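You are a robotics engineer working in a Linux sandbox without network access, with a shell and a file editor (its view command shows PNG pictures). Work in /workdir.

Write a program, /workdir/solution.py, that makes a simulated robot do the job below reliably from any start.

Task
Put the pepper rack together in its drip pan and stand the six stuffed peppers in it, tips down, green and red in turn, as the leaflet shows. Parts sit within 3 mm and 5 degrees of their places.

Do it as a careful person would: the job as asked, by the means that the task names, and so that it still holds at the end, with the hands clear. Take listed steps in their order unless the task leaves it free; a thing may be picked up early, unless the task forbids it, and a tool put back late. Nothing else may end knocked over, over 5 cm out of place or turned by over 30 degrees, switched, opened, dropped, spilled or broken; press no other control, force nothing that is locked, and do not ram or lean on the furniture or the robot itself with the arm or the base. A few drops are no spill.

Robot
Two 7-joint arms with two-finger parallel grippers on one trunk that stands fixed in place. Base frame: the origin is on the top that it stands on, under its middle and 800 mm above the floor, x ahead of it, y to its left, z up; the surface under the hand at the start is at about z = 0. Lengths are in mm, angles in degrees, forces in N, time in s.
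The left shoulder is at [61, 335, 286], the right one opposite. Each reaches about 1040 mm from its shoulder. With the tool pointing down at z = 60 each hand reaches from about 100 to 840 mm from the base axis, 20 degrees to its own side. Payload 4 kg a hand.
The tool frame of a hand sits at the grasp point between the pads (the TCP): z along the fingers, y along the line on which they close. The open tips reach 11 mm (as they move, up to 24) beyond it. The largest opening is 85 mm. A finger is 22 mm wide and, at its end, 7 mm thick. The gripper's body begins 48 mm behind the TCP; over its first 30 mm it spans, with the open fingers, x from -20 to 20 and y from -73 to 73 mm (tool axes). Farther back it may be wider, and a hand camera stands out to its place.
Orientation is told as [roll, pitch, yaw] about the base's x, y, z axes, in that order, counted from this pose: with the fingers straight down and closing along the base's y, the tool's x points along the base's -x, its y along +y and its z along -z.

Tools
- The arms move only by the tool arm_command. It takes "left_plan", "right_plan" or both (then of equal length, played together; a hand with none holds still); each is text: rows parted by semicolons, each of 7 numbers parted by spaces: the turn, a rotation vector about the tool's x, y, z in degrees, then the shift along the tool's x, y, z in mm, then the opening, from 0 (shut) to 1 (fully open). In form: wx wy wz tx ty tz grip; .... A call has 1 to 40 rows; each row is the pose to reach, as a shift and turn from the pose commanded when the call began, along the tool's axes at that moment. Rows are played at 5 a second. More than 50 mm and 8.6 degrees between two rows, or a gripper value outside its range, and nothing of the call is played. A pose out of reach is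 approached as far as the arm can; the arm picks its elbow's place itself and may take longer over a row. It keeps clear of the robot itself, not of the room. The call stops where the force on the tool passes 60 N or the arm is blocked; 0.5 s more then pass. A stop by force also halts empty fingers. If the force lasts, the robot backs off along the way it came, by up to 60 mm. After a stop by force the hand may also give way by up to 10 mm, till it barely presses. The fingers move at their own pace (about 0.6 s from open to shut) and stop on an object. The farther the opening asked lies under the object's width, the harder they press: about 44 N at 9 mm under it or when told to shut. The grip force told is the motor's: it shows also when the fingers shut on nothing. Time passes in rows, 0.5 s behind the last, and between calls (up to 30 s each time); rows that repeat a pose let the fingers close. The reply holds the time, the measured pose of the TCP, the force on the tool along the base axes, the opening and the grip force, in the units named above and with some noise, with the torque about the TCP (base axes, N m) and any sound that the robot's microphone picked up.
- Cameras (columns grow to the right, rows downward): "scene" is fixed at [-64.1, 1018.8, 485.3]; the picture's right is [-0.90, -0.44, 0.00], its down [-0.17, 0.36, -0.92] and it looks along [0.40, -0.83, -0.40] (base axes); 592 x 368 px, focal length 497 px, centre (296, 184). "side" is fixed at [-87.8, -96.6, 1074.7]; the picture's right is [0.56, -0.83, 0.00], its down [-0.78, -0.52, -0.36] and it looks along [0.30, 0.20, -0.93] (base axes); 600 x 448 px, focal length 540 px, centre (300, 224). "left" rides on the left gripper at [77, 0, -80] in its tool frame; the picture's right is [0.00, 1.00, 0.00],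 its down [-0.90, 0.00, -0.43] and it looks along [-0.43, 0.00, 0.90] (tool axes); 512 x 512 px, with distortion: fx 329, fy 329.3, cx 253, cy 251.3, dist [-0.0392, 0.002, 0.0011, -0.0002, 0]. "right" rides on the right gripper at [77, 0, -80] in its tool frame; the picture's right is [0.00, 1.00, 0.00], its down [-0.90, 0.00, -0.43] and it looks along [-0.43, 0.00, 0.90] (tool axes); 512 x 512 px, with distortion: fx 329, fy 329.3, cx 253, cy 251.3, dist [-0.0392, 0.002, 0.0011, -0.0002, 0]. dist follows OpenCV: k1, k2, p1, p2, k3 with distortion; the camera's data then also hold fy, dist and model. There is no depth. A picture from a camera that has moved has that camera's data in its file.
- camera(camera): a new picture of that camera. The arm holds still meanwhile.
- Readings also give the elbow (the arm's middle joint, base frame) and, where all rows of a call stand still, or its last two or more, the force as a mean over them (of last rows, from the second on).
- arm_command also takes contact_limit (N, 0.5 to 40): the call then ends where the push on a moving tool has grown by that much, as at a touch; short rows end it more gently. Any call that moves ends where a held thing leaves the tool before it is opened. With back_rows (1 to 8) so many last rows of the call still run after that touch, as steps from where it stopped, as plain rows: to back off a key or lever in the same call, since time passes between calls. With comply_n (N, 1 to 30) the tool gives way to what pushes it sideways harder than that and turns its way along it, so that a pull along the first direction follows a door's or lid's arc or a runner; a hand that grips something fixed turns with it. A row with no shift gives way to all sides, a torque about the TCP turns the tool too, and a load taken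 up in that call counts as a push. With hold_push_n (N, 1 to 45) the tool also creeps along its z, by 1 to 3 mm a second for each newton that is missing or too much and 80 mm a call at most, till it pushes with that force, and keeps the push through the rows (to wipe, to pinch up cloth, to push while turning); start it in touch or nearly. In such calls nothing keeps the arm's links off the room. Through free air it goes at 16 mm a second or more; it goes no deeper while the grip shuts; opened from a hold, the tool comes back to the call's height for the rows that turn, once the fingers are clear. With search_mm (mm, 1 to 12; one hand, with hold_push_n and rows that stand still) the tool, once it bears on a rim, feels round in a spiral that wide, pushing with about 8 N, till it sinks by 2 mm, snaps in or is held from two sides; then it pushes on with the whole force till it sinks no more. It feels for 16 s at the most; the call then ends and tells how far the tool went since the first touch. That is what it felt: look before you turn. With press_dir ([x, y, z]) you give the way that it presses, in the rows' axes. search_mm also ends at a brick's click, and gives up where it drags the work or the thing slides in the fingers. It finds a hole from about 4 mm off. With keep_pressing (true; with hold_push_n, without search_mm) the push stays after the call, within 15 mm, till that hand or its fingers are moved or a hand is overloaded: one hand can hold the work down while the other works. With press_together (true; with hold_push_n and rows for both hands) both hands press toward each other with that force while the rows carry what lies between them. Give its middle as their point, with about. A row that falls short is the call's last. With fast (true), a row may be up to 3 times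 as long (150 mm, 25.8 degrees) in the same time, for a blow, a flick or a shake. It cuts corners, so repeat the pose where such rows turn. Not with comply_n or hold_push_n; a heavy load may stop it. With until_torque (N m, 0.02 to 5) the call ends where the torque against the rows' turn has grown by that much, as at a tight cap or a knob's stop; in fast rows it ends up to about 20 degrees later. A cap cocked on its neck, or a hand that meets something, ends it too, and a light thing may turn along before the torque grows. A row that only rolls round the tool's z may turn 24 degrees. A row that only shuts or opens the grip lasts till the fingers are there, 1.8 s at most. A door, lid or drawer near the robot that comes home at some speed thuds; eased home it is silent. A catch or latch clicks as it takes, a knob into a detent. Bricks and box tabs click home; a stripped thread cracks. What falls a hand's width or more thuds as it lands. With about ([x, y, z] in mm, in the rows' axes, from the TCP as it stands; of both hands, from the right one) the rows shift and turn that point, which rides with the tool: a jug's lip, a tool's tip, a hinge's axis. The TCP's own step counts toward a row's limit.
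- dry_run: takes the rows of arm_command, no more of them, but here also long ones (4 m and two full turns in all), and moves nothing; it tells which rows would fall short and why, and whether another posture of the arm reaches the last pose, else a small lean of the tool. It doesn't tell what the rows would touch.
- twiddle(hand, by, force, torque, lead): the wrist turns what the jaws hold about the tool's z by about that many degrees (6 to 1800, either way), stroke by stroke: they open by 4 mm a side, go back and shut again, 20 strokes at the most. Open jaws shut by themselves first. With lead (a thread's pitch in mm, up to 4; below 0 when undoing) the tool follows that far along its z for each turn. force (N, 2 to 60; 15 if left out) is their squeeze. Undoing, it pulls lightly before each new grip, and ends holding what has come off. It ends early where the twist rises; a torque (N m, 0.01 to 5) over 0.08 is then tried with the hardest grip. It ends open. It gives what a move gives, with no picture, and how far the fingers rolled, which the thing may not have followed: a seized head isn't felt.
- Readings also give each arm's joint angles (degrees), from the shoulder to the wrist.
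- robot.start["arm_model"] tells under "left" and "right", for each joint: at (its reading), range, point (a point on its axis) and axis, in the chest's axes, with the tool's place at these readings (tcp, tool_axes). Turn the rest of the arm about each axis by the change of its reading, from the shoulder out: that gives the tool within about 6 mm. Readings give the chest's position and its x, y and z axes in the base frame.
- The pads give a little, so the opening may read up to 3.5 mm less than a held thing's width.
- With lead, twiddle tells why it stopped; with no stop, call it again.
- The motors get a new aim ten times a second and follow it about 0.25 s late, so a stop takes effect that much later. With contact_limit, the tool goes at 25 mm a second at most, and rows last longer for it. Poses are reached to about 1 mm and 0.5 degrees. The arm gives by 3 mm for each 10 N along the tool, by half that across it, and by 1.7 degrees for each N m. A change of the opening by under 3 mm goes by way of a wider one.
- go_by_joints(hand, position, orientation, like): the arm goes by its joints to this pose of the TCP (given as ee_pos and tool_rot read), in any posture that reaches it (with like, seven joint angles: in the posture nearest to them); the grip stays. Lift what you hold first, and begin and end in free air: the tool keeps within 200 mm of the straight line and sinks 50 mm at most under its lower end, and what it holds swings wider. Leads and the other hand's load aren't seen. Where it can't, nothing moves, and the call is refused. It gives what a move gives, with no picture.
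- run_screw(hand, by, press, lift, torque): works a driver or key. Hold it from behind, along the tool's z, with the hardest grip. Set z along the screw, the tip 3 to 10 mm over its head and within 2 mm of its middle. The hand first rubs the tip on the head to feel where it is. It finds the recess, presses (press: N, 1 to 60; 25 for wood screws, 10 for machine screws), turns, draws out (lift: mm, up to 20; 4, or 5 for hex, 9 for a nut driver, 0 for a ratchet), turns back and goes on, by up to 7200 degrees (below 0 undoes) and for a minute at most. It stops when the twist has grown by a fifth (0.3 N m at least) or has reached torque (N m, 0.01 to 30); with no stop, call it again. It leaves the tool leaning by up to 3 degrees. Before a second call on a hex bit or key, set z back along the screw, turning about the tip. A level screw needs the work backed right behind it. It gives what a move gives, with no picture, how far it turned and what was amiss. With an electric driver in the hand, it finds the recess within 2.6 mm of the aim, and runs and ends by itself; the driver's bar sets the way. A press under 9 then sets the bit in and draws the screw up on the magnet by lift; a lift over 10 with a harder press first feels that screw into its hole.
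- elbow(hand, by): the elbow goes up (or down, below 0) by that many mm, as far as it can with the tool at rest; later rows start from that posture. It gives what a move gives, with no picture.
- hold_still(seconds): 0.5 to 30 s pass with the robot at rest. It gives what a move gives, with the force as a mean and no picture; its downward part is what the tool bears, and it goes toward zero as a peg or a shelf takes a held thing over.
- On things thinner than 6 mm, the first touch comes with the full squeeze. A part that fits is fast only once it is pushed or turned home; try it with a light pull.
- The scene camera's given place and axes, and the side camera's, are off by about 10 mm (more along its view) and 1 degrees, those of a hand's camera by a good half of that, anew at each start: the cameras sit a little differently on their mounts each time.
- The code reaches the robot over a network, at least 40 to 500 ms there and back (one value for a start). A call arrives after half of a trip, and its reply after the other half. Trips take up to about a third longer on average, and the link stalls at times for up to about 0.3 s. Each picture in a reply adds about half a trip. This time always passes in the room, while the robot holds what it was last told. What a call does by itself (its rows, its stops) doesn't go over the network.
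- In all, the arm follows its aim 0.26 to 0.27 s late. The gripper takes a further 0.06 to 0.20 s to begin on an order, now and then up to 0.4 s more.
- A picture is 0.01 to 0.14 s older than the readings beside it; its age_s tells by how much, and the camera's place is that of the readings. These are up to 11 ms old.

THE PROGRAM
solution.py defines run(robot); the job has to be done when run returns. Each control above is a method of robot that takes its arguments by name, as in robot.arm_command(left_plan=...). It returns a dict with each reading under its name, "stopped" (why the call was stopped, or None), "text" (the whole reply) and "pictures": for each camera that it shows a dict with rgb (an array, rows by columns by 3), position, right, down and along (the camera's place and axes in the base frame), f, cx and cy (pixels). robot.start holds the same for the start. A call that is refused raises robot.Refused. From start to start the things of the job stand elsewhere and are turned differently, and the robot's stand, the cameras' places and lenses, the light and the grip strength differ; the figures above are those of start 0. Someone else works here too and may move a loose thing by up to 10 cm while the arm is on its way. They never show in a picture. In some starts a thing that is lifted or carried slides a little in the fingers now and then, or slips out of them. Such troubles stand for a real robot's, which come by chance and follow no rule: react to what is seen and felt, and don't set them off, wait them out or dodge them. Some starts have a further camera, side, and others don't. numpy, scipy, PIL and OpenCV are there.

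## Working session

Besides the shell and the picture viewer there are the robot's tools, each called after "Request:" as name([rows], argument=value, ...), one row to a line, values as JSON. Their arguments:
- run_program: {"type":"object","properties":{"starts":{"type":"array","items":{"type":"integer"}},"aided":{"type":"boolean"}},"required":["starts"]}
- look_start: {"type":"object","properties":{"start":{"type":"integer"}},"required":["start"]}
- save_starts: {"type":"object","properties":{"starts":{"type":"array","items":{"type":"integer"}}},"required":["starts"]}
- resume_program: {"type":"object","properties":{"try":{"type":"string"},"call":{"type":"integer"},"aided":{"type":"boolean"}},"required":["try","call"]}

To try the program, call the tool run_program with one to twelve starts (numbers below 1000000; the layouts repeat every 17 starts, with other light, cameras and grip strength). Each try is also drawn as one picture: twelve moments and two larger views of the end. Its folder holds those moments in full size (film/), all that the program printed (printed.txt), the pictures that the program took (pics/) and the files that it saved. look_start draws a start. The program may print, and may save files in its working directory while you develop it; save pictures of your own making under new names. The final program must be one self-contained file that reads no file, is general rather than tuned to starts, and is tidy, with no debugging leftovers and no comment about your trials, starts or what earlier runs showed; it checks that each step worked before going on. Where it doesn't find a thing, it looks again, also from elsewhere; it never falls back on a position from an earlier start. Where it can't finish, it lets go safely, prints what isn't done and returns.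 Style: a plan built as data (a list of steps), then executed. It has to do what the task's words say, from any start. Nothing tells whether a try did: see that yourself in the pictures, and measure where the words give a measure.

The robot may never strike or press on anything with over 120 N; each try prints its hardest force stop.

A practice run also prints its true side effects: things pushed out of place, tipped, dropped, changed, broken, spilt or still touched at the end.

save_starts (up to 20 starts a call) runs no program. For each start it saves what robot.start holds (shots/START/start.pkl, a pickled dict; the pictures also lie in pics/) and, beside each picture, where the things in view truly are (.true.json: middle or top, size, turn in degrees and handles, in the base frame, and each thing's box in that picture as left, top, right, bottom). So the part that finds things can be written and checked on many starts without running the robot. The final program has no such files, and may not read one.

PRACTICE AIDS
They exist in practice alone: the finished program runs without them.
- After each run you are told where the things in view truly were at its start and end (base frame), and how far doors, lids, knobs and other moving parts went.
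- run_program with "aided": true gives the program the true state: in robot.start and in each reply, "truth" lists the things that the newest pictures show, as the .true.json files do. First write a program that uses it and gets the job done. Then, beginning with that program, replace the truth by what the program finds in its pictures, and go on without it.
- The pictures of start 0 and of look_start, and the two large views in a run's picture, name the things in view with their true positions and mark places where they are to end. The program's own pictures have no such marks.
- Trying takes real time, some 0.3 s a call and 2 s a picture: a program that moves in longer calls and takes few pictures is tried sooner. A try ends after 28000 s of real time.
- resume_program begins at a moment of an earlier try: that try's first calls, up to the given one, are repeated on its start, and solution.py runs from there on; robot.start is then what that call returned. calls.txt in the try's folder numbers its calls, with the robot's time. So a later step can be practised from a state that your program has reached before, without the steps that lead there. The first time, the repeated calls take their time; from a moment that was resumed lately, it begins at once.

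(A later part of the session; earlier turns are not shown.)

```bash
cd /workdir; cat src/10_geometry* src/20_chain* src/30_vision*
```

```text
"""Put the pepper rack together in its drip pan and stand six stuffed peppers in it.

The left hand seats every part. The right hand lifts what lies flat and passes it over upright,
and its camera watches the left hand's work. Poses are 4 x 4 matrices in the base frame; lengths
are in mm, angles in degrees and forces in N.
"""
from contextlib import suppress
from dataclasses import dataclass, field, replace
from itertools import product

import cv2
import numpy as np
from scipy.ndimage import gaussian_filter1d
from scipy.spatial.transform import Rotation


class Trouble(Exception):
    """A step did not work out. It may be tried again after a fresh look."""


class NoWay(Trouble):
    """An arm has no clear way to its goal."""


# ---------------------------------------------------------------------------------------------
# Poses
# ---------------------------------------------------------------------------------------------

X, Y, Z = np.eye(3)
inverse = np.linalg.inv


def shift(*offset):
    pose = np.eye(4)
    pose[:3, 3] = np.ravel(offset)
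    return pose


def turn(rotation_vector):
    pose = np.eye(4)
    pose[:3, :3] = Rotation.from_rotvec(rotation_vector, degrees=True).as_matrix()
    return pose


def pose_of(axes, position):
    pose = shift(position)
    pose[:3, :3] = Rotation.from_matrix(axes).as_matrix()
    return pose


def twist(values):
    """The pose of six values: a rotation vector, then a shift."""
    return shift(values[3:]) @ turn(values[:3])


def untwist(pose):
    return np.r_[Rotation.from_matrix(pose[:3, :3]).as_rotvec(degrees=True), pose[:3, 3]]


def between(first, second, share):
    return first @ twist(share * untwist(inverse(first) @ second))


def place(x, y, z, yaw):
    return shift(x, y, z) @ turn(yaw * Z)


def carry(pose, points):
    return np.asarray(points, float) @ pose[:3, :3].T + pose[:3, 3]


def raised(pose, height):
    return shift(height * Z) @ pose


def heading(pose):
    return np.degrees(np.arctan2(pose[..., 1, 0], pose[..., 0, 0]))


def slope(pose):
    """The angle between a pose's z axis and the vertical."""
    return np.degrees(np.arccos(np.clip(pose[2, 2], -1, 1)))


def distance(a, b):
    return np.linalg.norm(a[:3, 3] - b[:3, 3])


def unit(vectors):
    return vectors / np.maximum(np.linalg.norm(vectors, axis=-1, keepdims=True), 1e-9)


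def grid(xs, ys, zs):
    return np.array(list(product(xs, ys, zs)), float)


def ring(radius, z, count=32):
    angles = np.arange(count) * 2 * np.pi / count
    return np.c_[radius * np.cos(angles), radius * np.sin(angles), np.full(count, z)]


HALF_TURN = turn(180 * Z)
TOOL_DOWN = np.diag([-1.0, 1.0, -1.0, 1.0])



# ---------------------------------------------------------------------------------------------
# The shape of an arm
# ---------------------------------------------------------------------------------------------

def finger_reach(opening):
    """How far the finger tips lie beyond the TCP."""
    return float(np.interp(opening, [0, 15, 30, 45, 56, 70, 85], [23.6, 23.4, 22.5, 20.7, 18.7, 15.3, 10.3]))


def hand_balls(opening):
    """Balls (x, y, z, radius) in the tool frame that stand for the fingers, the gripper and its camera."""
    half, tip = opening / 2, finger_reach(opening)
    finger = [(x, half + 3.7, tip - 3.7, 3.7) for x in (-7, 0, 7)] + [(x, half + 3.7, tip - 1, 1) for x in (-10, 10)]
    finger += [(x, half + radius, tip - back, radius) for x in (-5, 5) for back, radius in ((14, 6.5), (27, 8))]
    finger += [(0, half + 8, tip - 48, 18), (0, half / 2 + 28, -68, 22), (0, 20, -90, 30), (56, 28, -158, 22)]
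    middle = [(82, 0, -93, 23), (50, 0, -112, 20), (-36, 0, -100, 21), (56, 0, -158, 22)]
    middle += [(0, 0, -120, 42), (0, 0, -165, 46)]
    return np.r_[finger, np.multiply(finger, [1, -1, 1, 1]), middle]


def moved_balls(poses, balls):
    """Balls carried by a pose, or by each of a stack of poses."""
    centres = balls[:, :3] @ np.swapaxes(poses[..., :3, :3], -1, -2) + poses[..., None, :3, 3]
    return np.concatenate([centres, np.broadcast_to(balls[:, 3:], centres.shape[:-1] + (1,))], axis=-1)


def gap_between(balls, others):
    offsets = balls[..., :, None, :3] - others[..., None, :, :3]
    return (np.linalg.norm(offsets, axis=-1) - balls[..., :, None, 3] - others[..., None, :, 3]).min(axis=(-1, -2))


@dataclass
class Box:
    pose: np.ndarray
    half: tuple

    def moved(self, pose):
        return Box(pose @ self.pose, self.half)

    def corners(self):
        return carry(self.pose, grid(*[(-half, half) for half in self.half]))

    def gap(self, balls):
        beyond = np.abs((balls[..., :3] - self.pose[:3, 3]) @ self.pose[:3, :3]) - self.half
        outside = np.linalg.norm(np.maximum(beyond, 0), axis=-1) + np.minimum(beyond.max(axis=-1), 0)
        return (outside - balls[..., 3]).min(axis=-1)


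def block(xs, ys, zs):
    spans = np.array([xs, ys, zs], float)
    return Box(shift(spans.mean(axis=1)), tuple(np.ptp(spans, axis=1) / 2))


class Chain:
    """One arm's joints. Its methods take stacks of postures, each of seven joint angles."""

    LINKS = [(0, 1, 55), (1, 3, 56), (3, 5, 54), (5, 6, 48)]

    def __init__(self, start, name):
        model = start["arm_model"][name]
        chest = pose_of(np.transpose(start["chest axes"]), start["chest position"])
        self.zero = np.array(model["at"], float)
        self.points = carry(chest, model["point"])
        self.axes = unit(np.array(model["axis"]) @ chest[:3, :3].T)
        self.tool = chest @ pose_of(np.transpose(model["tool_axes"]), model["tcp"])
        self.lowest, self.highest = np.array(model["range"], float).T
        self.lowest[5] = 8.0

    def forward(self, postures):
        """The tool's poses, a point on each joint's axis, and the axes."""
        angles = np.radians(postures - self.zero)[..., None, None]
        skew = np.cross(np.eye(3), self.axes[:, None])
        turns = np.eye(3) + np.sin(angles) * skew + (1 - np.cos(angles)) * (skew @ skew)
        steps = np.zeros(turns.shape[:2] + (4, 4))
        steps[..., :3, :3], steps[..., 3, 3] = turns, 1
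        steps[..., :3, 3] = self.points - np.einsum("njab,jb->nja", turns, self.points)
        for joint in range(1, 7):
            steps[:, joint] = steps[:, joint - 1] @ steps[:, joint]
        points = np.einsum("njab,jb->nja", steps[..., :3, :3], self.points) + steps[..., :3, 3]
        return steps[:, 6] @ self.tool, points, np.einsum("njab,jb->nja", steps[..., :3, :3], self.axes)

    def follow(self, postures, targets, rounds=3, freedom=np.ones(7)):
        """The postures at some targets, got with the least joint motion, and whether they are within reach."""
        for _ in range(rounds + 1):
            tools, points, axes = self.forward(postures)
            turns = Rotation.from_matrix(targets[..., :3, :3] @ np.swapaxes(tools[:, :3, :3], 1, 2))
            errors = np.c_[(targets[..., :3, 3] - tools[:, :3, 3]) / 1000, turns.as_rotvec()]
            effects = np.concatenate([np.cross(axes, tools[:, None, :3, 3] - points) / 1000, axes], axis=2)
            effects *= freedom[:, None]
            pulls = np.linalg.solve(np.swapaxes(effects, 1, 2) @ effects + 1e-5 * np.eye(6), errors[..., None])
            steps = np.degrees(effects @ pulls)[..., 0] * freedom
            postures = postures + steps / np.maximum(np.abs(steps).max(axis=1, keepdims=True) / 20, 1)
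        return postures, np.linalg.norm(errors, axis=1) < 2e-3

    def solve(self, targets, swivels):
        """Postures with the elbow up, each swung out by about its swivel angle."""
        seeds = np.tile([0.0, 20, 0, 100, 0, 60, 0], (len(targets), 1))
        seeds[:, 2] = swivels
        tools = self.forward(seeds)[0]
        across = np.swapaxes(tools[:, :3, :3], 1, 2) @ targets[:, :3, :3]
        seeds[:, 6] = heading(across) * np.sign(self.axes[6] @ self.tool[:3, 2])
        postures, reached = self.follow(seeds, targets, 16, np.array([1, 1, 0.1, 1, 1, 1, 1]))
        postures[:, 6] = (postures[:, 6] + 180) % 360 - 180
        return postures, reached

    def play(self, postures):
        """How far the joints are from the ends of their ranges."""
        return np.minimum(postures - self.lowest, self.highest - postures).min(axis=-1)

    def link_balls(self, points):
        """Balls along the links: first six for the foot, then six for each link towards the wrist."""
        points = points.copy()
        points[:, 0, 2] = 0
        shares = np.linspace(0, 1, 6)[:, None]
        runs = [np.pad(points[:, a, None] * (1 - shares) + points[:, b, None] * shares, [(0, 0), (0, 0), (0, 1)],
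                       constant_values=radius) for a, b, radius in self.LINKS]
        return np.concatenate(runs, axis=1)

# ---------------------------------------------------------------------------------------------
# Pictures
# ---------------------------------------------------------------------------------------------

CAMERA_TILT = 25.45
CAMERA_MOUNT = shift(77, 0, -80) @ turn(-CAMERA_TILT * Y) @ turn(90 * Z)
WOOD_COLOUR = np.array([170.0, 116.0, 82.0])


def hand_solids(opening):
    """Convex solids in the tool frame that enclose the fingers and the front of the gripper."""
    half, tip = opening / 2, finger_reach(opening)
    solids = [grid((-35, 35), (-40, 40), (-75, -66))]
    for side in (-1, 1):
        solids.append(grid((-12, 12), (side * (half - 0.7), side * (half + 9)), (tip + 1.5, tip - 40)))
        solids.append(grid((-12, 12), (side * half, side * (half + 14)), (tip - 7, tip - 40)))
        solids.append(np.r_[grid((-20, 20), (side * (half - 4), side * (half + 24)), [tip - 36]),
                            grid((-20, 20), (side * 5, side * 75), [-70])])
    return solids


class Picture:
    """A hand camera's picture, without its distortion and balanced on the colour of the table."""

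    def __init__(self, data, arm):
        self.arm, self.tool = arm, arm.pose
        self.focal = np.array([data["f"], data.get("fy", data["f"])], float)
        self.centre = np.array([data["cx"], data["cy"]], float)
        lens = np.array([[self.focal[0], 0, self.centre[0]], [0, self.focal[1], self.centre[1]], [0, 0, 1]])
        raw = np.asarray(data["rgb"], np.float32)
        self.size = raw.shape[1::-1]
        maps = cv2.initUndistortRectifyMap(lens, np.array(data.get("dist", [0] * 5), float), None, lens,
                                           self.size, cv2.CV_32FC1)
        self.rgb = cv2.remap(raw, *maps, cv2.INTER_CUBIC, borderMode=cv2.BORDER_REPLICATE) * self._gains(raw)
        self.fingers = [carry(each.pose, solid) for each in (arm, arm.other) for solid in hand_solids(each.width)]
        self.links = np.r_[arm.balls()[:12], arm.other.balls()]

    @staticmethod
    def _gains(raw):
        red, green, blue = np.moveaxis(raw[::4, ::4], 2, 0)
        share = (green - blue) / np.maximum(red - blue, 1)
        wood = (red > 1.45 * blue) & (red > 45) & (share > 0.2) & (share < 0.6)
        if wood.mean() < 0.03:
            return np.ones(3, np.float32)
        return (WOOD_COLOUR / np.median(raw[::4, ::4][wood], axis=0)).astype(np.float32)

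    @property
    def camera(self):
        return self.tool @ self.arm.mount

    def project(self, points, camera=None):
        camera = self.camera if camera is None else camera
        local = (points - camera[:3, 3]) @ camera[:3, :3]
        return local[..., :2] / np.maximum(local[..., 2:], 5.0) * self.focal + self.centre

    def free_view(self, hidden_by=()):
        """The mask of the pixels that neither the robot nor any of some convex solids covers."""
        mask = np.zeros(self.size[::-1], np.uint8)
        mask[4:-4, 4:-4] = 1
        camera = self.camera
        for solid in self.fingers + list(hidden_by):
            if hull := hull_of(self, camera, solid):
                cv2.fillConvexPoly(mask, hull[1].round().astype(np.int32), 0)
        for ball in self.links[self.links[:, 3] >= 20]:
            rim = ball[:3] + ring(ball[3], 0, 12) @ camera[:3, :3].T
            if (ball[:3] - camera[:3, 3]) @ camera[:3, 2] > ball[3]:
                cv2.fillConvexPoly(mask, self.project(rim).astype(np.int32), 0)
        return cv2.erode(mask, np.ones((3, 3), np.uint8))

    def sample(self, image, pixels):
        pixels = pixels.astype(np.float32)
        return cv2.remap(image, pixels[..., 0], pixels[..., 1], cv2.INTER_LINEAR)

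    def find_edges(self, pixels, normals, reach, contrast):
        """Along each normal: the offset of the most telling edge within reach, and its strength."""
        steps = np.arange(-reach - 2.5, reach + 2.51, 0.5)
        profiles = self.sample(self.rgb, pixels[:, None] + steps[None, :, None] * normals[:, None])
        slopes = 2 * gaussian_filter1d(profiles, 1.5, axis=1, order=1)
        strength = np.linalg.norm(slopes, axis=2) / 3 ** 0.5 if contrast is None else slopes @ contrast
        before, here, after = strength[:, 3:-5], strength[:, 4:-4], strength[:, 5:-3]
        steps = steps[4:-4]
        peaks = np.where((here >= before) & (here > after), here * np.exp(-0.5 * (steps / reach) ** 2), 0)
        best = (np.arange(len(pixels)), peaks.argmax(axis=1))
        bend = np.minimum(before[best] - 2 * here[best] + after[best], -1e-6)
        offsets = steps[best[1]] + 0.5 * np.clip((before[best] - after[best]) / (2 * bend), -1, 1)
        return offsets, np.where(peaks[best] > 0, here[best], 0)


# ---------------------------------------------------------------------------------------------
# Fitting a shape's outline to the edges in pictures
# ---------------------------------------------------------------------------------------------

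EDGE_FLOOR = 2.0


@dataclass
class Shape:
    """What shows of a thing: convex solids and flat faces (each a cloud of corners), and holes (two mouths each).

    The contrast tells how the colour changes outwards across an edge, if that is known. Shown picks
    the trustworthy points of the outline for an eye at some place.
    """
    solids: list
    faces: list = field(default_factory=list)
    holes: list = field(default_factory=list)
    contrast: object = None
    shown: object = None

    def outline(self, picture, camera):
        """Points of the outline seen from a camera (posed in the shape's frame), and their outward normals."""
        def hulls_of(clouds):
            return [hull for cloud in clouds if (hull := hull_of(picture, camera, cloud))]

        points, normals = [np.zeros((0, 3))], [np.zeros((0, 2))]
        solids = hulls_of(self.solids)
        for corners, pixels in solids + hulls_of(self.faces):
            spots, places, outward = walk_round(corners, pixels)
            keep = ~covered(places, [other for _, other in solids if other is not pixels])
            points.append(spots[keep])
            normals.append(outward[keep])
        for mouths in (hulls_of(hole) for hole in self.holes if unit(camera[:3, 3] - hole[0][0])[2] > 0.25):
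            if len(mouths) == 2:
                spots, places, outward = walk_round(*mouths[0])
                keep = covered(places, [mouths[1][1]], 0.6)
                points.append(spots[keep])
                normals.append(-outward[keep])
        points, normals = np.concatenate(points), np.concatenate(normals)
        keep = slice(None) if self.shown is None else self.shown(points, camera[:3, 3])
        return points[keep], normals[keep]


def hull_of(picture, camera, corners):
    """The corners (with their depths) round the part of a cloud that is near the picture, and their pixels."""
    pixels, depths = picture.project(corners, camera), (corners - camera[:3, 3]) @ camera[:3, 2]
    near = np.flatnonzero((depths > 15) & (np.abs(pixels - picture.centre).max(axis=1) < 2 * max(picture.size)))
    if len(near) < 3:
        return None
    order = near[cv2.convexHull(pixels[near].astype(np.float32), returnPoints=False).ravel()]
    return (np.c_[corners[order], depths[order]], pixels[order]) if len(order) > 2 else None


def walk_round(corners, pixels, spacing=4.0):
    """Evenly spaced points round a projected polygon: in space, in the picture, and their normals."""
    sides = np.roll(pixels, -1, axis=0) - pixels
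    lengths = np.linalg.norm(sides, axis=1)
    ends = np.cumsum(lengths)
    marks = np.arange(spacing / 2, ends[-1], spacing)
    index = np.searchsorted(ends, marks)
    share = (1 - (ends[index] - marks) / lengths[index])[:, None]
    first, second = corners[index], np.roll(corners, -1, axis=0)[index]
    in_space = share * first[:, 3:] / (share * first[:, 3:] + (1 - share) * second[:, 3:])
    return ((first + in_space * (second - first))[:, :3], pixels[index] + share * sides[index],
            unit(sides[index][:, ::-1] * [1, -1]))


def covered(places, polygons, margin=1.0):
    """Which picture points lie in any of some convex polygons, or within a margin of one."""
    inside = np.zeros(len(places), bool)
    for polygon in polygons:
        outward = unit((np.roll(polygon, -1, axis=0) - polygon)[:, ::-1] * [1, -1])
        inside |= (places @ outward.T - (polygon * outward).sum(axis=1)).max(axis=1) < margin
    return inside


class Match:
    """The edges found in one picture near a posed shape's outline."""

    def __init__(self, picture, shape, pose, reach, mask):
        camera = inverse(pose) @ picture.camera
        points, normals = shape.outline(picture, camera)
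        pixels = picture.project(points, camera)
        column, row = np.clip(pixels, 0, np.array(picture.size) - 1).astype(int).T
        seen = mask[row, column] > 0
        self.picture, self.count = picture, int(seen.sum())
        points, normals, pixels = points[seen], normals[seen], pixels[seen]
        offsets, strength = np.zeros((2, 0))
        if self.count:
            offsets, strength = picture.find_edges(pixels, normals, reach, shape.contrast)
        found = strength > EDGE_FLOOR
        self.points, self.normals = points[found], normals[found]
        self.edges = (pixels + offsets[:, None] * normals)[found]
        self.weights = np.sqrt(np.minimum(strength[found] / (4 * EDGE_FLOOR), 1))

    def gaps(self, pose, camera=None):
        pixels = self.picture.project(carry(pose, self.points), camera)
        return ((pixels - self.edges) * self.normals).sum(axis=1)

    def agreeing(self, pose):
        ranges = np.linalg.norm(carry(pose, self.points) - self.picture.camera[:3, 3], axis=1)
        return int((np.abs(self.gaps(pose)) < np.maximum(1.0, 0.6 * self.picture.focal[0] / ranges)).sum())


@dataclass
class Fit:
    pose: np.ndarray
    agreement: float
    count: int

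    def good(self, agreement=0.6, count=25):
        return self.agreement >= agreement and self.count >= count


def merit(fit):
    return fit.agreement * fit.count / (fit.count + 10)


def best_of(fits):
    return max(fits, key=merit, default=Fit(np.eye(4), 0, 0))


def closeness(shape, pose, pictures, masks):
    """A rough measure of how near a posed shape's outline lies to strong edges."""
    matches = [Match(picture, shape, pose, 8, mask) for picture, mask in zip(pictures, masks)]
    near = sum((match.weights * np.exp(-(match.gaps(pose) / 4) ** 2)).sum() for match in matches)
    return near / (sum(match.count for match in matches) + 10)


def narrow_down(residuals, values, reach):
    """Least squares that discounts gaps far beyond the reach, and draws each value towards zero."""
    ones = np.eye(len(values))
    for scale in (0.5, 0.3, 0.2, 0.2, 0.2):
        gaps = residuals(values)
        slopes = np.array([(residuals(values + 1e-3 * one) - gaps) / 1e-3 for one in ones])
        weighted = slopes / (1 + (gaps / (0.1 + scale * reach)) ** 2)
        values = values - np.linalg.solve(weighted @ slopes.T + ones, weighted @ gaps + values)
    return values


def fit_shape(shape, guess, pictures, play, reaches=(8, 5, 3, 2), hidden_by=(), axes=np.eye(4)):
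    """Refine a pose, by the nearest edges first and by farther ones if those don't agree.

    Play is how far the pose may be off, as a twist in the axes given in the shape's frame.
    """
    play = np.array(play, float)
    free = play > 0

    def posed(values):
        change = np.zeros(6)
        change[free] = values * play[free]
        return guess @ axes @ twist(change) @ inverse(axes)

    def residuals(values):
        pose = posed(values)
        return np.concatenate([match.gaps(pose) * match.weights for match in matches])

    fits, masks = [], [picture.free_view(hidden_by) for picture in pictures]
    for first in sorted({len(reaches) - 2, (len(reaches) - 2) // 2, 0}, reverse=True):
        values = np.zeros(free.sum())
        for reach in reaches[first:]:
            matches = [Match(picture, shape, posed(values), reach, mask) for picture, mask in zip(pictures, masks)]
            values = narrow_down(residuals, values, reach)
        pose, count = posed(values), sum(match.count for match in matches)
        fits.append(Fit(pose, sum(match.agreeing(pose) for match in matches) / max(count, 1), count))
        if fits[-1].good(0.9):
            break
    return best_of(fits)
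```

```bash
cd /workdir; cat src/40_arm* src/50_parts*
```

```text
# ---------------------------------------------------------------------------------------------
# An arm and its basic moves
# ---------------------------------------------------------------------------------------------

FULL_OPENING = 85.0


class Arm:
    """One arm: its readings, the part in its hand (posed in the tool frame) and its commands."""

    def __init__(self, robot, name):
        self.robot, self.name, self.chain = robot, name, Chain(robot.start, name)
        self.mount, self.other = CAMERA_MOUNT, None
        self.load = self.grip = self.way_out = None
        self._read(robot.start)
        self.aim, self.opening = self.pose, min(self.width, FULL_OPENING)

    def _read(self, reply):
        axes = Rotation.from_euler("xyz", reply[f"{self.name}_tool_rot"], degrees=True).as_matrix()
        self.pose = pose_of(axes, reply[f"{self.name}_ee_pos"]) @ TOOL_DOWN
        self.joints = np.array(reply[f"{self.name}_joint angles"], float)
        self.width = float(reply[f"{self.name}_width"])

    def _call(self, command, target, **arguments):
        """Send a command and take in its reply. Tells whether the command was cut short.

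        Rows count from the commanded pose, which is not told. Short moves land closest to it, so
        their readings do the most to keep the aim true.
        """
        try:
            reply = command(**arguments)
        except self.robot.Refused as refusal:
            raise Trouble(f"the {self.name} arm refused a move: {refusal}") from refusal
        self._read(reply)
        self.other._read(reply)
        short = any("out of reach" in key for key in reply)
        trust = 1 if short or reply["stopped"] else 0.6 if 3 < distance(target, self.aim) < 40 else 0.15
        self.aim = between(target, self.pose, trust)
        for arm in (self, self.other):
            if arm.load and arm.width < arm.opening + 1.5:
                lost, arm.load = arm.load, None
                raise Trouble(f"the {lost.kind.name} slipped out of the {arm.name} hand")
        if short:
            raise Trouble(f"the {self.name} arm fell short of its aim")
        return bool(reply["stopped"])

    def _rows(self, poses, step):
        """Rows of at most a step each along some poses: as many as one call takes, and the poses left over."""
        marks = np.array([np.zeros(6)] + [untwist(inverse(self.aim) @ pose) for pose in poses])
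        count = 1 + max(1, np.argmax(np.r_[np.linalg.norm(marks[1:, :3], axis=1) > 170, True]))
        changes = np.diff(marks[:count], axis=0)
        lengths = np.maximum(np.linalg.norm(changes[:, :3], axis=1) / 8, np.linalg.norm(changes[:, 3:], axis=1) / step)
        ends = np.r_[0, np.cumsum(lengths + 1e-6)]
        stops = np.linspace(0, ends[-1], int(np.ceil(ends[-1])) + 1)[1:39]
        rows = np.transpose([np.interp(stops, ends, column) for column in marks[:count].T])
        return rows, poses[int((ends[1:] < stops[-1] + 1e-9).sum()):]

    def _play(self, rows, **options):
        plan = "; ".join(" ".join(f"{value:.3f}" for value in (*row, self.opening / FULL_OPENING)) for row in rows)
        return self._call(self.robot.arm_command, self.aim @ twist(rows[-1]), **{f"{self.name}_plan": plan}, **options)

    def move(self, *poses, step=40.0):
        """Go through free air, in straight lines from pose to pose."""
        while len(poses):
            rows, poses = self._rows(poses, step)
            if self._play(rows if len(poses) else np.r_[rows, rows[-1:], rows[-1:]]):
                raise Trouble(f"the {self.name} arm was stopped on its way")

    def come_down(self, goal, height):
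        """Go to some height over a goal by two short moves, which set the aim true."""
        for extra in (7, 0):
            self.move(raised(goal, height + extra))

    def feel(self, *poses, force, step=4.0):
        """Go slowly through some poses, up to a touch of the given force. Tells whether there was one."""
        while len(poses):
            rows, poses = self._rows(poses, step)
            if self._play(rows, contact_limit=force):
                return True
        return False

    def work_in(self, goal, figure, push):
        """While a part bears on a rim above its goal, press it down lightly and slide it along ever wider figures."""
        for size in (1, 1.5, 2):
            if self.pose[2, 3] > goal[2, 3] + 2.5:
                shifts = ((goal - self.aim)[:3, 3] + np.r_[size * figure, np.zeros((3, 3))]) * (X + Y) @ self.aim[:3, :3]
                self._play(np.c_[0 * shifts, shifts], hold_push_n=push, press_dir=(-self.aim[2, :3]).tolist())
                self.aim = raised(self.aim, self.pose[2, 3] - self.aim[2, 3])
                note("worked in", size, (self.pose - goal)[:3, 3])

    def centre_load(self, goal):
        """Nudge the part in the hand sideways till it is over a goal."""
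        for _ in range(3):
            error = (goal - self.carried().pose)[:3, 3] * (X + Y)
            if np.linalg.norm(error) > 0.8:
                self.move(shift(0.8 * error) @ self.aim)

    def back_out(self):
        """Return to free air from close work."""
        if self.way_out:
            self.move(*self.way_out, step=15.0)
        self.way_out = None

    def swing(self, posture):
        """Go by the joints to a posture."""
        target = self.chain.forward(posture[None])[0][0]
        angles = Rotation.from_matrix((target @ TOOL_DOWN)[:3, :3]).as_euler("xyz", degrees=True)
        if self._call(self.robot.go_by_joints, target, hand=self.name, position=target[:3, 3].tolist(),
                      orientation=angles.tolist(), like=posture.tolist()):
            raise Trouble(f"the {self.name} arm was stopped on its way")
        self._call(self.robot.hold_still, self.aim, seconds=0.5)

    def set_fingers(self, opening):
        if abs(opening - self.opening) > 0.5:
            self.opening = opening
            self._play(np.zeros((2, 6)))

    def let_go(self):
        self.load = None
        self.set_fingers(self.grip.opening)

    def look(self):
        return Picture(self.robot.camera(camera=self.name)["pictures"][self.name], self)

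    def balls(self, posture=None):
        """Balls for the links and the hand, as the arm stands or in another posture."""
        tools, points, _ = self.chain.forward((self.joints if posture is None else posture)[None])
        return np.r_[self.chain.link_balls(points)[0], moved_balls(tools[0], hand_balls(self.width))]

    def carried(self):
        """The part in the hand, posed in the base frame."""
        return replace(self.load, pose=self.pose @ self.load.pose)


# ---------------------------------------------------------------------------------------------
# Choosing postures and routes
# ---------------------------------------------------------------------------------------------

SWIVELS = (-50, -25, 0, 25)
TRAVEL_MARGIN = 18.0
TABLE_TOP = block((-500, 1500), (-1500, 1500), (-100, 0))
MAST = block((-150, 85), (-50, 50), (0, 125)), block((-150, 30), (-40, 40), (0, 900))
BEHIND_AND_BESIDE = block((-400, -120), (-1500, 1500), (0, 900)), block((-400, 1500), (-1200, -800), (0, 900))


class Planner:
    """Rates the courses that an arm might take among the room's furniture and the things on the table.

    A course is a list of tool poses: the arm travels to the first and goes on in straight lines.
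    An arm that is alone has only the other arm's foot to keep clear of.
    """

    def __init__(self, arm, furniture, things, grip=None, load=None, alone=False):
        self.arm, self.chain = arm, arm.chain
        self.furniture, self.things = [*MAST, *BEHIND_AND_BESIDE, *furniture], [TABLE_TOP, *things]
        self.hand = np.r_[hand_balls(grip.opening + 4), hand_balls(grip.width)] if grip else hand_balls(arm.width)
        load = load or arm.load
        self.load = moved_balls(load.pose, load.kind.balls) if load else np.zeros((0, 4))
        self.others = arm.other.balls()[:6 if alone else None] * [1, 1, 1, 1.25]

    def gaps(self, postures, with_load):
        """For each posture: the room left towards furniture and robot, and towards table and things."""
        tools, points, _ = self.chain.forward(postures)
        links, hand = self.chain.link_balls(points), moved_balls(tools, np.r_[self.hand, self.load])
        moving = np.concatenate([links[:, 7:], hand], axis=1)
        wide = [box.gap(moving) - 8 for box in self.furniture]
        wide += [gap_between(moving, self.others), gap_between(hand, links[:, :10]) - 12]
        bare = moving if with_load else moving[:, :moving.shape[1] - len(self.load)]
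        return np.min(wide, axis=0), np.min([box.gap(bare) for box in self.things], axis=0)

    def hand_room(self, tools):
        """For each tool pose: the room between the bare hand and whatever is on the table."""
        hand = moved_balls(tools, self.hand)
        return np.min([box.gap(hand) for box in self.things], axis=0)

    def _costs(self, postures, courses):
        """The cost of going along each course from a posture at its start: infinite where it can't be done."""
        worst = np.full((3, len(postures)), np.inf)
        for index in range(courses.shape[1]):
            postures, reached = self.chain.follow(postures, courses[:, index], 5 if index else 1)
            play = np.where(reached, self.chain.play(postures), -1)
            worst = np.minimum(worst, [play, *self.gaps(postures, False)])
        play, wide, close = worst
        costs = np.maximum(14 - play, 0) / 2 + np.maximum(40 - wide, 0) / 8 + np.maximum(4 - close, 0) / 2
        return np.where((play > 3) & (wide > 0) & (close > 0.3), costs, np.inf)

    def rate(self, courses):
        """For each course: its cost, in about the seconds that it takes, and the best posture to start it in."""
        courses = np.repeat(np.array(courses), len(SWIVELS), axis=0)
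        swivels = np.resize(SWIVELS, len(courses))
        postures, reached = self.chain.solve(courses[:, 0], swivels)
        costs = np.abs(postures - self.arm.joints).max(axis=1) / 40 + np.abs(swivels + 10) / 40
        usable = reached & (self.chain.play(postures) > 3)
        costs[~usable] = np.inf
        if usable.any():
            costs[usable] += self._costs(postures[usable], courses[usable])
        best = costs.reshape(-1, len(SWIVELS)).argmin(axis=1) + np.arange(0, len(costs), len(SWIVELS))
        return costs[best], postures[best]

    def _clear(self, path):
        gaps = np.min(self.gaps(path, True), axis=0) - TRAVEL_MARGIN
        left, ahead = (np.cumsum(np.r_[0, np.abs(np.diff(way, axis=0)).max(axis=1)]) for way in (path, path[::-1]))
        allowed = np.minimum(np.minimum(gaps[0] + left / 2, gaps[-1] + ahead[::-1] / 2) - 2, 0)
        return (gaps >= allowed).all() and self.chain.play(path[1:]).min() > min(2, self.chain.play(path[0]) - 1)

    def _detours(self, posture):
        """A posture, and some near it with the tool raised, drawn back or taken towards the arm's own side."""
        tool = self.chain.forward(posture[None])[0][0]
        aside = np.sign(self.chain.points[0, 1]) * Y
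        offsets = [50 * Z, -100 * tool[:3, 2], 120 * Z, 110 * aside + 30 * Z, 110 * (aside - X) + 60 * Z, 220 * Z]
        postures, reached = self.chain.follow(np.tile(posture, (len(offsets), 1)),
                                              np.array([shift(offset) @ tool for offset in offsets]), 8)
        return [[]] + [[detour] for detour in postures[reached]]

    def _routes(self, goal):
        """Lists of postures from here to a goal, the shortest first."""
        start = self.arm.joints
        homes = [[]] + [[np.r_[0, 5, 0, 105, 0, 70, roll]] for roll in np.linspace(start[6], goal[6], 3)]
        routes = [[start, *out, *home, *back, goal]
                  for out, home, back in product(self._detours(start), homes, self._detours(goal))]
        return sorted(routes, key=lambda route: np.linalg.norm(np.diff(route, axis=0), axis=1).sum() + 5 * len(route))

    def _glides(self, tools, course, goal):
        """Whether rows along some tool poses keep clear and end in a posture about as good as the goal."""
        path = [self.arm.joints]
        for tool in tools:
            posture, reached = self.chain.follow(path[-1][None], tool, 2)
            if not reached[0]:
                return False
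            path.append(posture[0])
        got, planned = self._costs(np.array([path[-1], goal]), np.array([course, course]))
        elbows = self.chain.forward(np.array([path[-1], goal]))[1][:, 3]
        return self._clear(np.array(path)) and got < planned + 2.5 and np.linalg.norm(elbows[0] - elbows[1]) < 170

    def travel(self, courses, extra_costs=0.0):
        """Go to the start of the best course that can be reached. Returns its index."""
        costs, postures = self.rate(courses)
        costs = costs + extra_costs
        for index in np.argsort(costs)[:min(8, np.isfinite(costs).sum())]:
            for route in self._routes(postures[index]):
                stretches = [np.linspace(first, second, int(np.abs(second - first).max() / 3) + 2)[1:]
                             for first, second in zip(route, route[1:])]
                path = np.concatenate([route[:1], *stretches])
                if not self._clear(path):
                    continue
                tools = [*self.chain.forward(path[1:])[0][:-1], courses[index][0]]
                if self._glides(tools, courses[index], route[-1]):
                    self.arm.move(*tools)
                else:
                    for posture in route[1:]:
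                        self.arm.swing(posture)
                return index
        raise NoWay(f"the {self.arm.name} arm has no clear way to its goal")


def viewpoint(target, reach, yaw, slant):
    """The tool pose whose camera sees a point from some way off, looking down at a slant from the vertical."""
    tool = turn(yaw * Z) @ TOOL_DOWN @ turn((CAMERA_TILT - slant - 5) * Y)
    spot = carry(tool @ CAMERA_MOUNT @ turn(5 * X), reach * Z)
    return shift(target - spot) @ tool


# ---------------------------------------------------------------------------------------------
# The things on the table
# ---------------------------------------------------------------------------------------------

LYING = turn(90 * X)
FROM_THE_SIDE = pose_of([[0, 1, 0], [0, 0, -1], [-1, 0, 0]], (0, 0, 0))
END_TO_END = FROM_THE_SIDE @ turn(90 * Z)
EITHER_WAY = (0, 180)
DARK_ON_WOOD = np.array([1.0, 0.0, -1.0])
WHITE_ON_WOOD = np.array([0.0, -0.3, -0.5])
SHINY = np.array([0.0, 0.0, -0.5])
CREAM_ON_SKIN = np.array([0.0, -0.2, -0.1])


@dataclass(eq=False)
class Grip:
    """A way to hold a part: the finger tips reach some depth past a point on it.

    The tool may lean about the line on which the fingers close, be offset across that line, be
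    flipped about its own axis, and spin about the part's. Round a thin part the tips feel a little
    farther, for whatever it lies on.
    """
    point: tuple
    axes: np.ndarray
    width: float
    opening: float
    squeeze: float
    depths: tuple
    leans: tuple = (0,)
    offsets: tuple = (0,)
    flips: tuple = (0,)
    spins: tuple = (0,)
    farther: float = 0.0

    def tool(self, depth, lean=0, offset=0, flip=0, spin=0):
        """The tool's pose in the part's frame."""
        tilt = np.radians(abs(lean))
        beyond = (depth - 10 * np.sin(tilt)) / np.cos(tilt) - finger_reach(self.width)
        return (turn(spin * Z) @ shift(self.point) @ self.axes @ shift(offset * X) @ turn(flip * Z) @ turn(lean * Y)
                @ shift(beyond * Z))

    def choices(self):
        """The tool poses on offer, and for each a cost that grows as it gets less plain."""
        options = np.array(list(product(self.depths, self.leans, self.offsets, self.flips, self.spins)), float)
        costs = self.depths[0] - options[:, 0] + np.abs(options[:, [1, 2, 4]]).sum(axis=1) / 8
        return np.array([self.tool(*option) for option in options]), costs


@dataclass(eq=False)
class Kind:
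    """A kind of thing: its outline, the boxes that it fills, and the balls that it fills when carried.

    A part is seated by its top grip. From its side grip it can be passed to the other hand's top
    grip. Spare grips only serve to lift it out of a tight place.
    """
    name: str
    shape: Shape
    boxes: list
    balls: np.ndarray = None
    top_grip: Grip = None
    side_grip: Grip = None
    spare_grips: tuple = ()
    seat_turns: tuple = EITHER_WAY
    clearance: float = 0.0

    def grips(self):
        return [grip for grip in (self.top_grip, self.side_grip, *self.spare_grips) if grip]


@dataclass(eq=False)
class Thing:
    """A thing on the table or in a hand. One that is not sure needs a closer look."""
    kind: Kind
    pose: np.ndarray
    colour: str = ""
    sure: bool = True

    def boxes(self):
        return [box.moved(self.pose) for box in self.kind.boxes]

    def solids(self):
        return [carry(self.pose, solid) for solid in self.kind.shape.solids]

    def middle(self):
        return self.boxes()[0].pose[:3, 3]


def rounded_rectangle(length, width, radius, z):
    corners = grid((radius - length / 2, length / 2 - radius), (radius - width / 2, width / 2 - radius), [0])
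    return (corners[:, None] + ring(radius, z, 24)).reshape(-1, 3)


def turned_solid(*profile):
    return np.concatenate([ring(radius, z) for z, radius in profile])


def clear_rim(points, eye):
    """The pan's rim where it is not seen against the shadow at its foot."""
    outward = unit(points[:, :2] - np.clip(points[:, :2], (-135, -45), (135, 45)))
    return (points[:, 2] > 16) & (((eye - points)[:, :2] * outward).sum(axis=1) < 0.03 * eye[2])


PAN = Kind("pan", Shape([np.r_[rounded_rectangle(299.8, 119.8, 14.3, 17.1), rounded_rectangle(291.8, 111.8, 10.3, 1)]],
                        contrast=DARK_ON_WOOD, shown=clear_rim),
           [block((-150, 150), (-60, 60), (0, 4))]
           + [block((-150, 150), (y - 3, y + 3), (0, 18)) for y in (-57, 57)]
           + [block((x - 3, x + 3), (-60, 60), (0, 18)) for x in (-147, 147)]
           + [block((x - 7, x + 7), (-29, 29), (0, 19)) for x in (-126, 126)])
PAN_FLOOR = 4.0
SOCKET_TOP = 19.0

BOARD_TOP = 8.0
HOLDERS = [place(x, -60, BOARD_TOP, 90) for x in (-50, 50)]
RACK_BOARD = Kind("rack board", Shape([grid((-145, 145), (-110, 110), [BOARD_TOP])], contrast=WHITE_ON_WOOD),
                  [block((-145, 145), (-110, 110), (0, BOARD_TOP))]
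                  + [block((-29, 29), (-7.5, 7.5), (0, 12)).moved(holder) for holder in HOLDERS]
                  + [block((x - 5, x + 5), (27, 73), (BOARD_TOP, 26)) for x in (-72, 72)])
PEPPER_BOARD = Kind("pepper board", Shape([grid((-125, 125), (-125, 125), [BOARD_TOP])], contrast=WHITE_ON_WOOD),
                    [block((-125, 125), (-125, 125), (0, BOARD_TOP))])

LEAFLET_LEAN = turn(26.7 * Y)
LEAFLET_DEPTH = 193.0
LEAFLET = Kind("leaflet", Shape([carry(LEAFLET_LEAN, grid((0, 1), (-210, 210), (0, 297)))]),
               [block((0, 130), (-212, 212), (0, 299)).moved(LEAFLET_LEAN)])

LEG_HEIGHT = 72.0
FLAT_DEPTHS = (6, 4, 2.5, 1.5, 1, 0.3)
LEG = Kind("leg",
           Shape([grid((-23, 23), (-2, 2), (2, 56.5)),
                  np.r_[grid((-11, 11), (-2, 2), (56, 66)), grid((-7, 7), (-1, 1), [LEG_HEIGHT])]]),
           [block((-23, 23), (-2, 2), (0, 56)), block((-11, 11), (-2, 2), (56, LEG_HEIGHT))],
           np.c_[grid((-14, 14), [0], (9, 28, 47)), np.full(6, 11)],
           top_grip=Grip((0, 0, 55), TOOL_DOWN, 4, 30, 0, (12,), (0, -9, 9, -16, 16, -23, 23, -30, 30), flips=EITHER_WAY),
           side_grip=Grip((0, 0, 28), FROM_THE_SIDE, 46, 55, 30, FLAT_DEPTHS, (0, -10, -20, 10), (0, 6, -6, 12, -12, 18), farther=4),
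           spare_grips=(Grip((0, 0, 30), FROM_THE_SIDE, 46, 52, 30, FLAT_DEPTHS, (0, -20, 20), (0, -12, -22, 12, 24),
                             EITHER_WAY, (0, -12, 12), 4),
                        Grip((0, 0, 36), END_TO_END, 72, 80, 55, FLAT_DEPTHS, (0, -20, 20), (0, -6, 6), EITHER_WAY, farther=4)),
           clearance=32)
STANDING_LEG = replace(LEG.shape, shown=lambda points, eye: points[:, 2] > 14)
LEG_TOP = Shape([], [grid((side * 11, side * 23), (-2, 2), [56]) for side in (-1, 1)] + [grid((-7, 7), (-1.1, 1.1), [LEG_HEIGHT])],
                contrast=SHINY)


def plain_edges(points, eye):
    """The plate's edges, but not its open ends, nor its sides from so close that their seams mislead."""
    sides = np.abs(points[:, 1]) > 27.5
    return np.where(sides, np.linalg.norm(points - eye, axis=1) > 220, points[:, 2] > -3)


HOLES = (-90, -54, -18, 18, 54, 90)
SLOT = 126.0
PLATE_TOP = 62.0
PLATE = Kind("plate",
             Shape([grid(np.linspace(-138, 138, 15), (-28, 28), (-12, 0))],
                   holes=[[ring(13.5, z) + x * X for z in (0, -2)] for x in HOLES]
                   + [[grid((x - 2.75, x + 2.75), (-11.75, 11.75), [z]) for z in (0, -2)] for x in (-SLOT, SLOT)],
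                   shown=plain_edges),
             [block((-138, 138), (-28, 28), (-12, 0))],
             np.c_[grid(np.linspace(-128, 128, 9), (-18, 18), [-4]), np.full(18, 13)],
             top_grip=Grip((0, 0, -4), TOOL_DOWN, 56, 68, 34, (12, 9, 6, 4), (0, -12, 12, -22, 22), (0, -12, 12, -24, 24), EITHER_WAY),
             spare_grips=(Grip((0, 0, -4), TOOL_DOWN, 56, 63, 34, (6, 3, 1), (0, -25, 25), (0, -45, 45, -70, 70), EITHER_WAY),),
             clearance=55)
PLATE_FACE = Shape([], [grid(np.linspace(-138, 138, 15), (-28, 28), [0])], PLATE.shape.holes[:6], shown=plain_edges)

PEPPER_RADIUS = 16.5
PEPPER_TIP = -32.5
STUFFING = ring(10.3, 37.8)
PEPPER = Kind("pepper",
              Shape([turned_solid((PEPPER_TIP, 0.8), (-31, 2.9), (-29, 5), (-26, 6.5), (-22, 8.2), (-17, 9.8), (-11, 11.1),
                                  (1, 11.8)),
                     turned_solid((1, 16.2), (23, 16.2)),
                     turned_solid((23, 14.2), (33, 14.2), (36.3, 13.6), (37.8, 11), (40.5, 3))],
                    holes=[[STUFFING, STUFFING]]),
              [block((-16.5, 16.5), (-16.5, 16.5), (0, 22.5)), block((-14, 14), (-14, 14), (22.5, 41)),
               block((-11, 11), (-11, 11), (PEPPER_TIP, 0))],
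              np.array([(0, 0, -22, 11), (0, 0, 5, 18), (0, 0, 25, 18)], float),
              top_grip=Grip((0, 0, 33), TOOL_DOWN, 29, 47, 23, (8.5,), flips=EITHER_WAY),
              side_grip=Grip((0, 0, 7), FROM_THE_SIDE, 32.5, 55, 27, (9.5, 6), (0, -10, -18, -26, -33, 10), spins=(0, -18, 18)),
              spare_grips=(Grip((0, 0, 12), FROM_THE_SIDE, 32.5, 44, 27, (9, 6, 3), (0, -25, 25, -45, 45), (0, 6, -6),
                                EITHER_WAY, (0, -20, 20)),
                           Grip((0, 0, 4), END_TO_END, 73, 84, 67, (10, 7), flips=EITHER_WAY,
                                spins=(0, -20, 20, -35, 35, -50, 50, -62, 62))),
              seat_turns=(0, 180, -20, 20, 160, 200), clearance=80)
PEPPER_TOP = Shape([], [ring(10.55, 37.8)], contrast=CREAM_ON_SKIN)


@dataclass(eq=False)
class Seat:
    """A part's place in the rack, in the pan's frame."""
    kind: Kind
    pose: np.ndarray
    colour: str = ""


LEG_SEATS = [Seat(LEG, place(x, 0, PAN_FLOOR, 90)) for x in (-SLOT, SLOT)]
PLATE_SEAT = Seat(PLATE, shift(PLATE_TOP * Z))
PEPPER_SEATS = [Seat(PEPPER, shift(x, 0, PLATE_TOP), colour) for x, colour in zip(HOLES, ("green", "red") * 3)]
SEATS = [*LEG_SEATS, PLATE_SEAT, *PEPPER_SEATS]


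def alike(things, like):
    """Those of some things or seats that are of the same kind and colour as another."""
    return [thing for thing in things if (thing.kind, thing.colour) == (like.kind, like.colour)]
```

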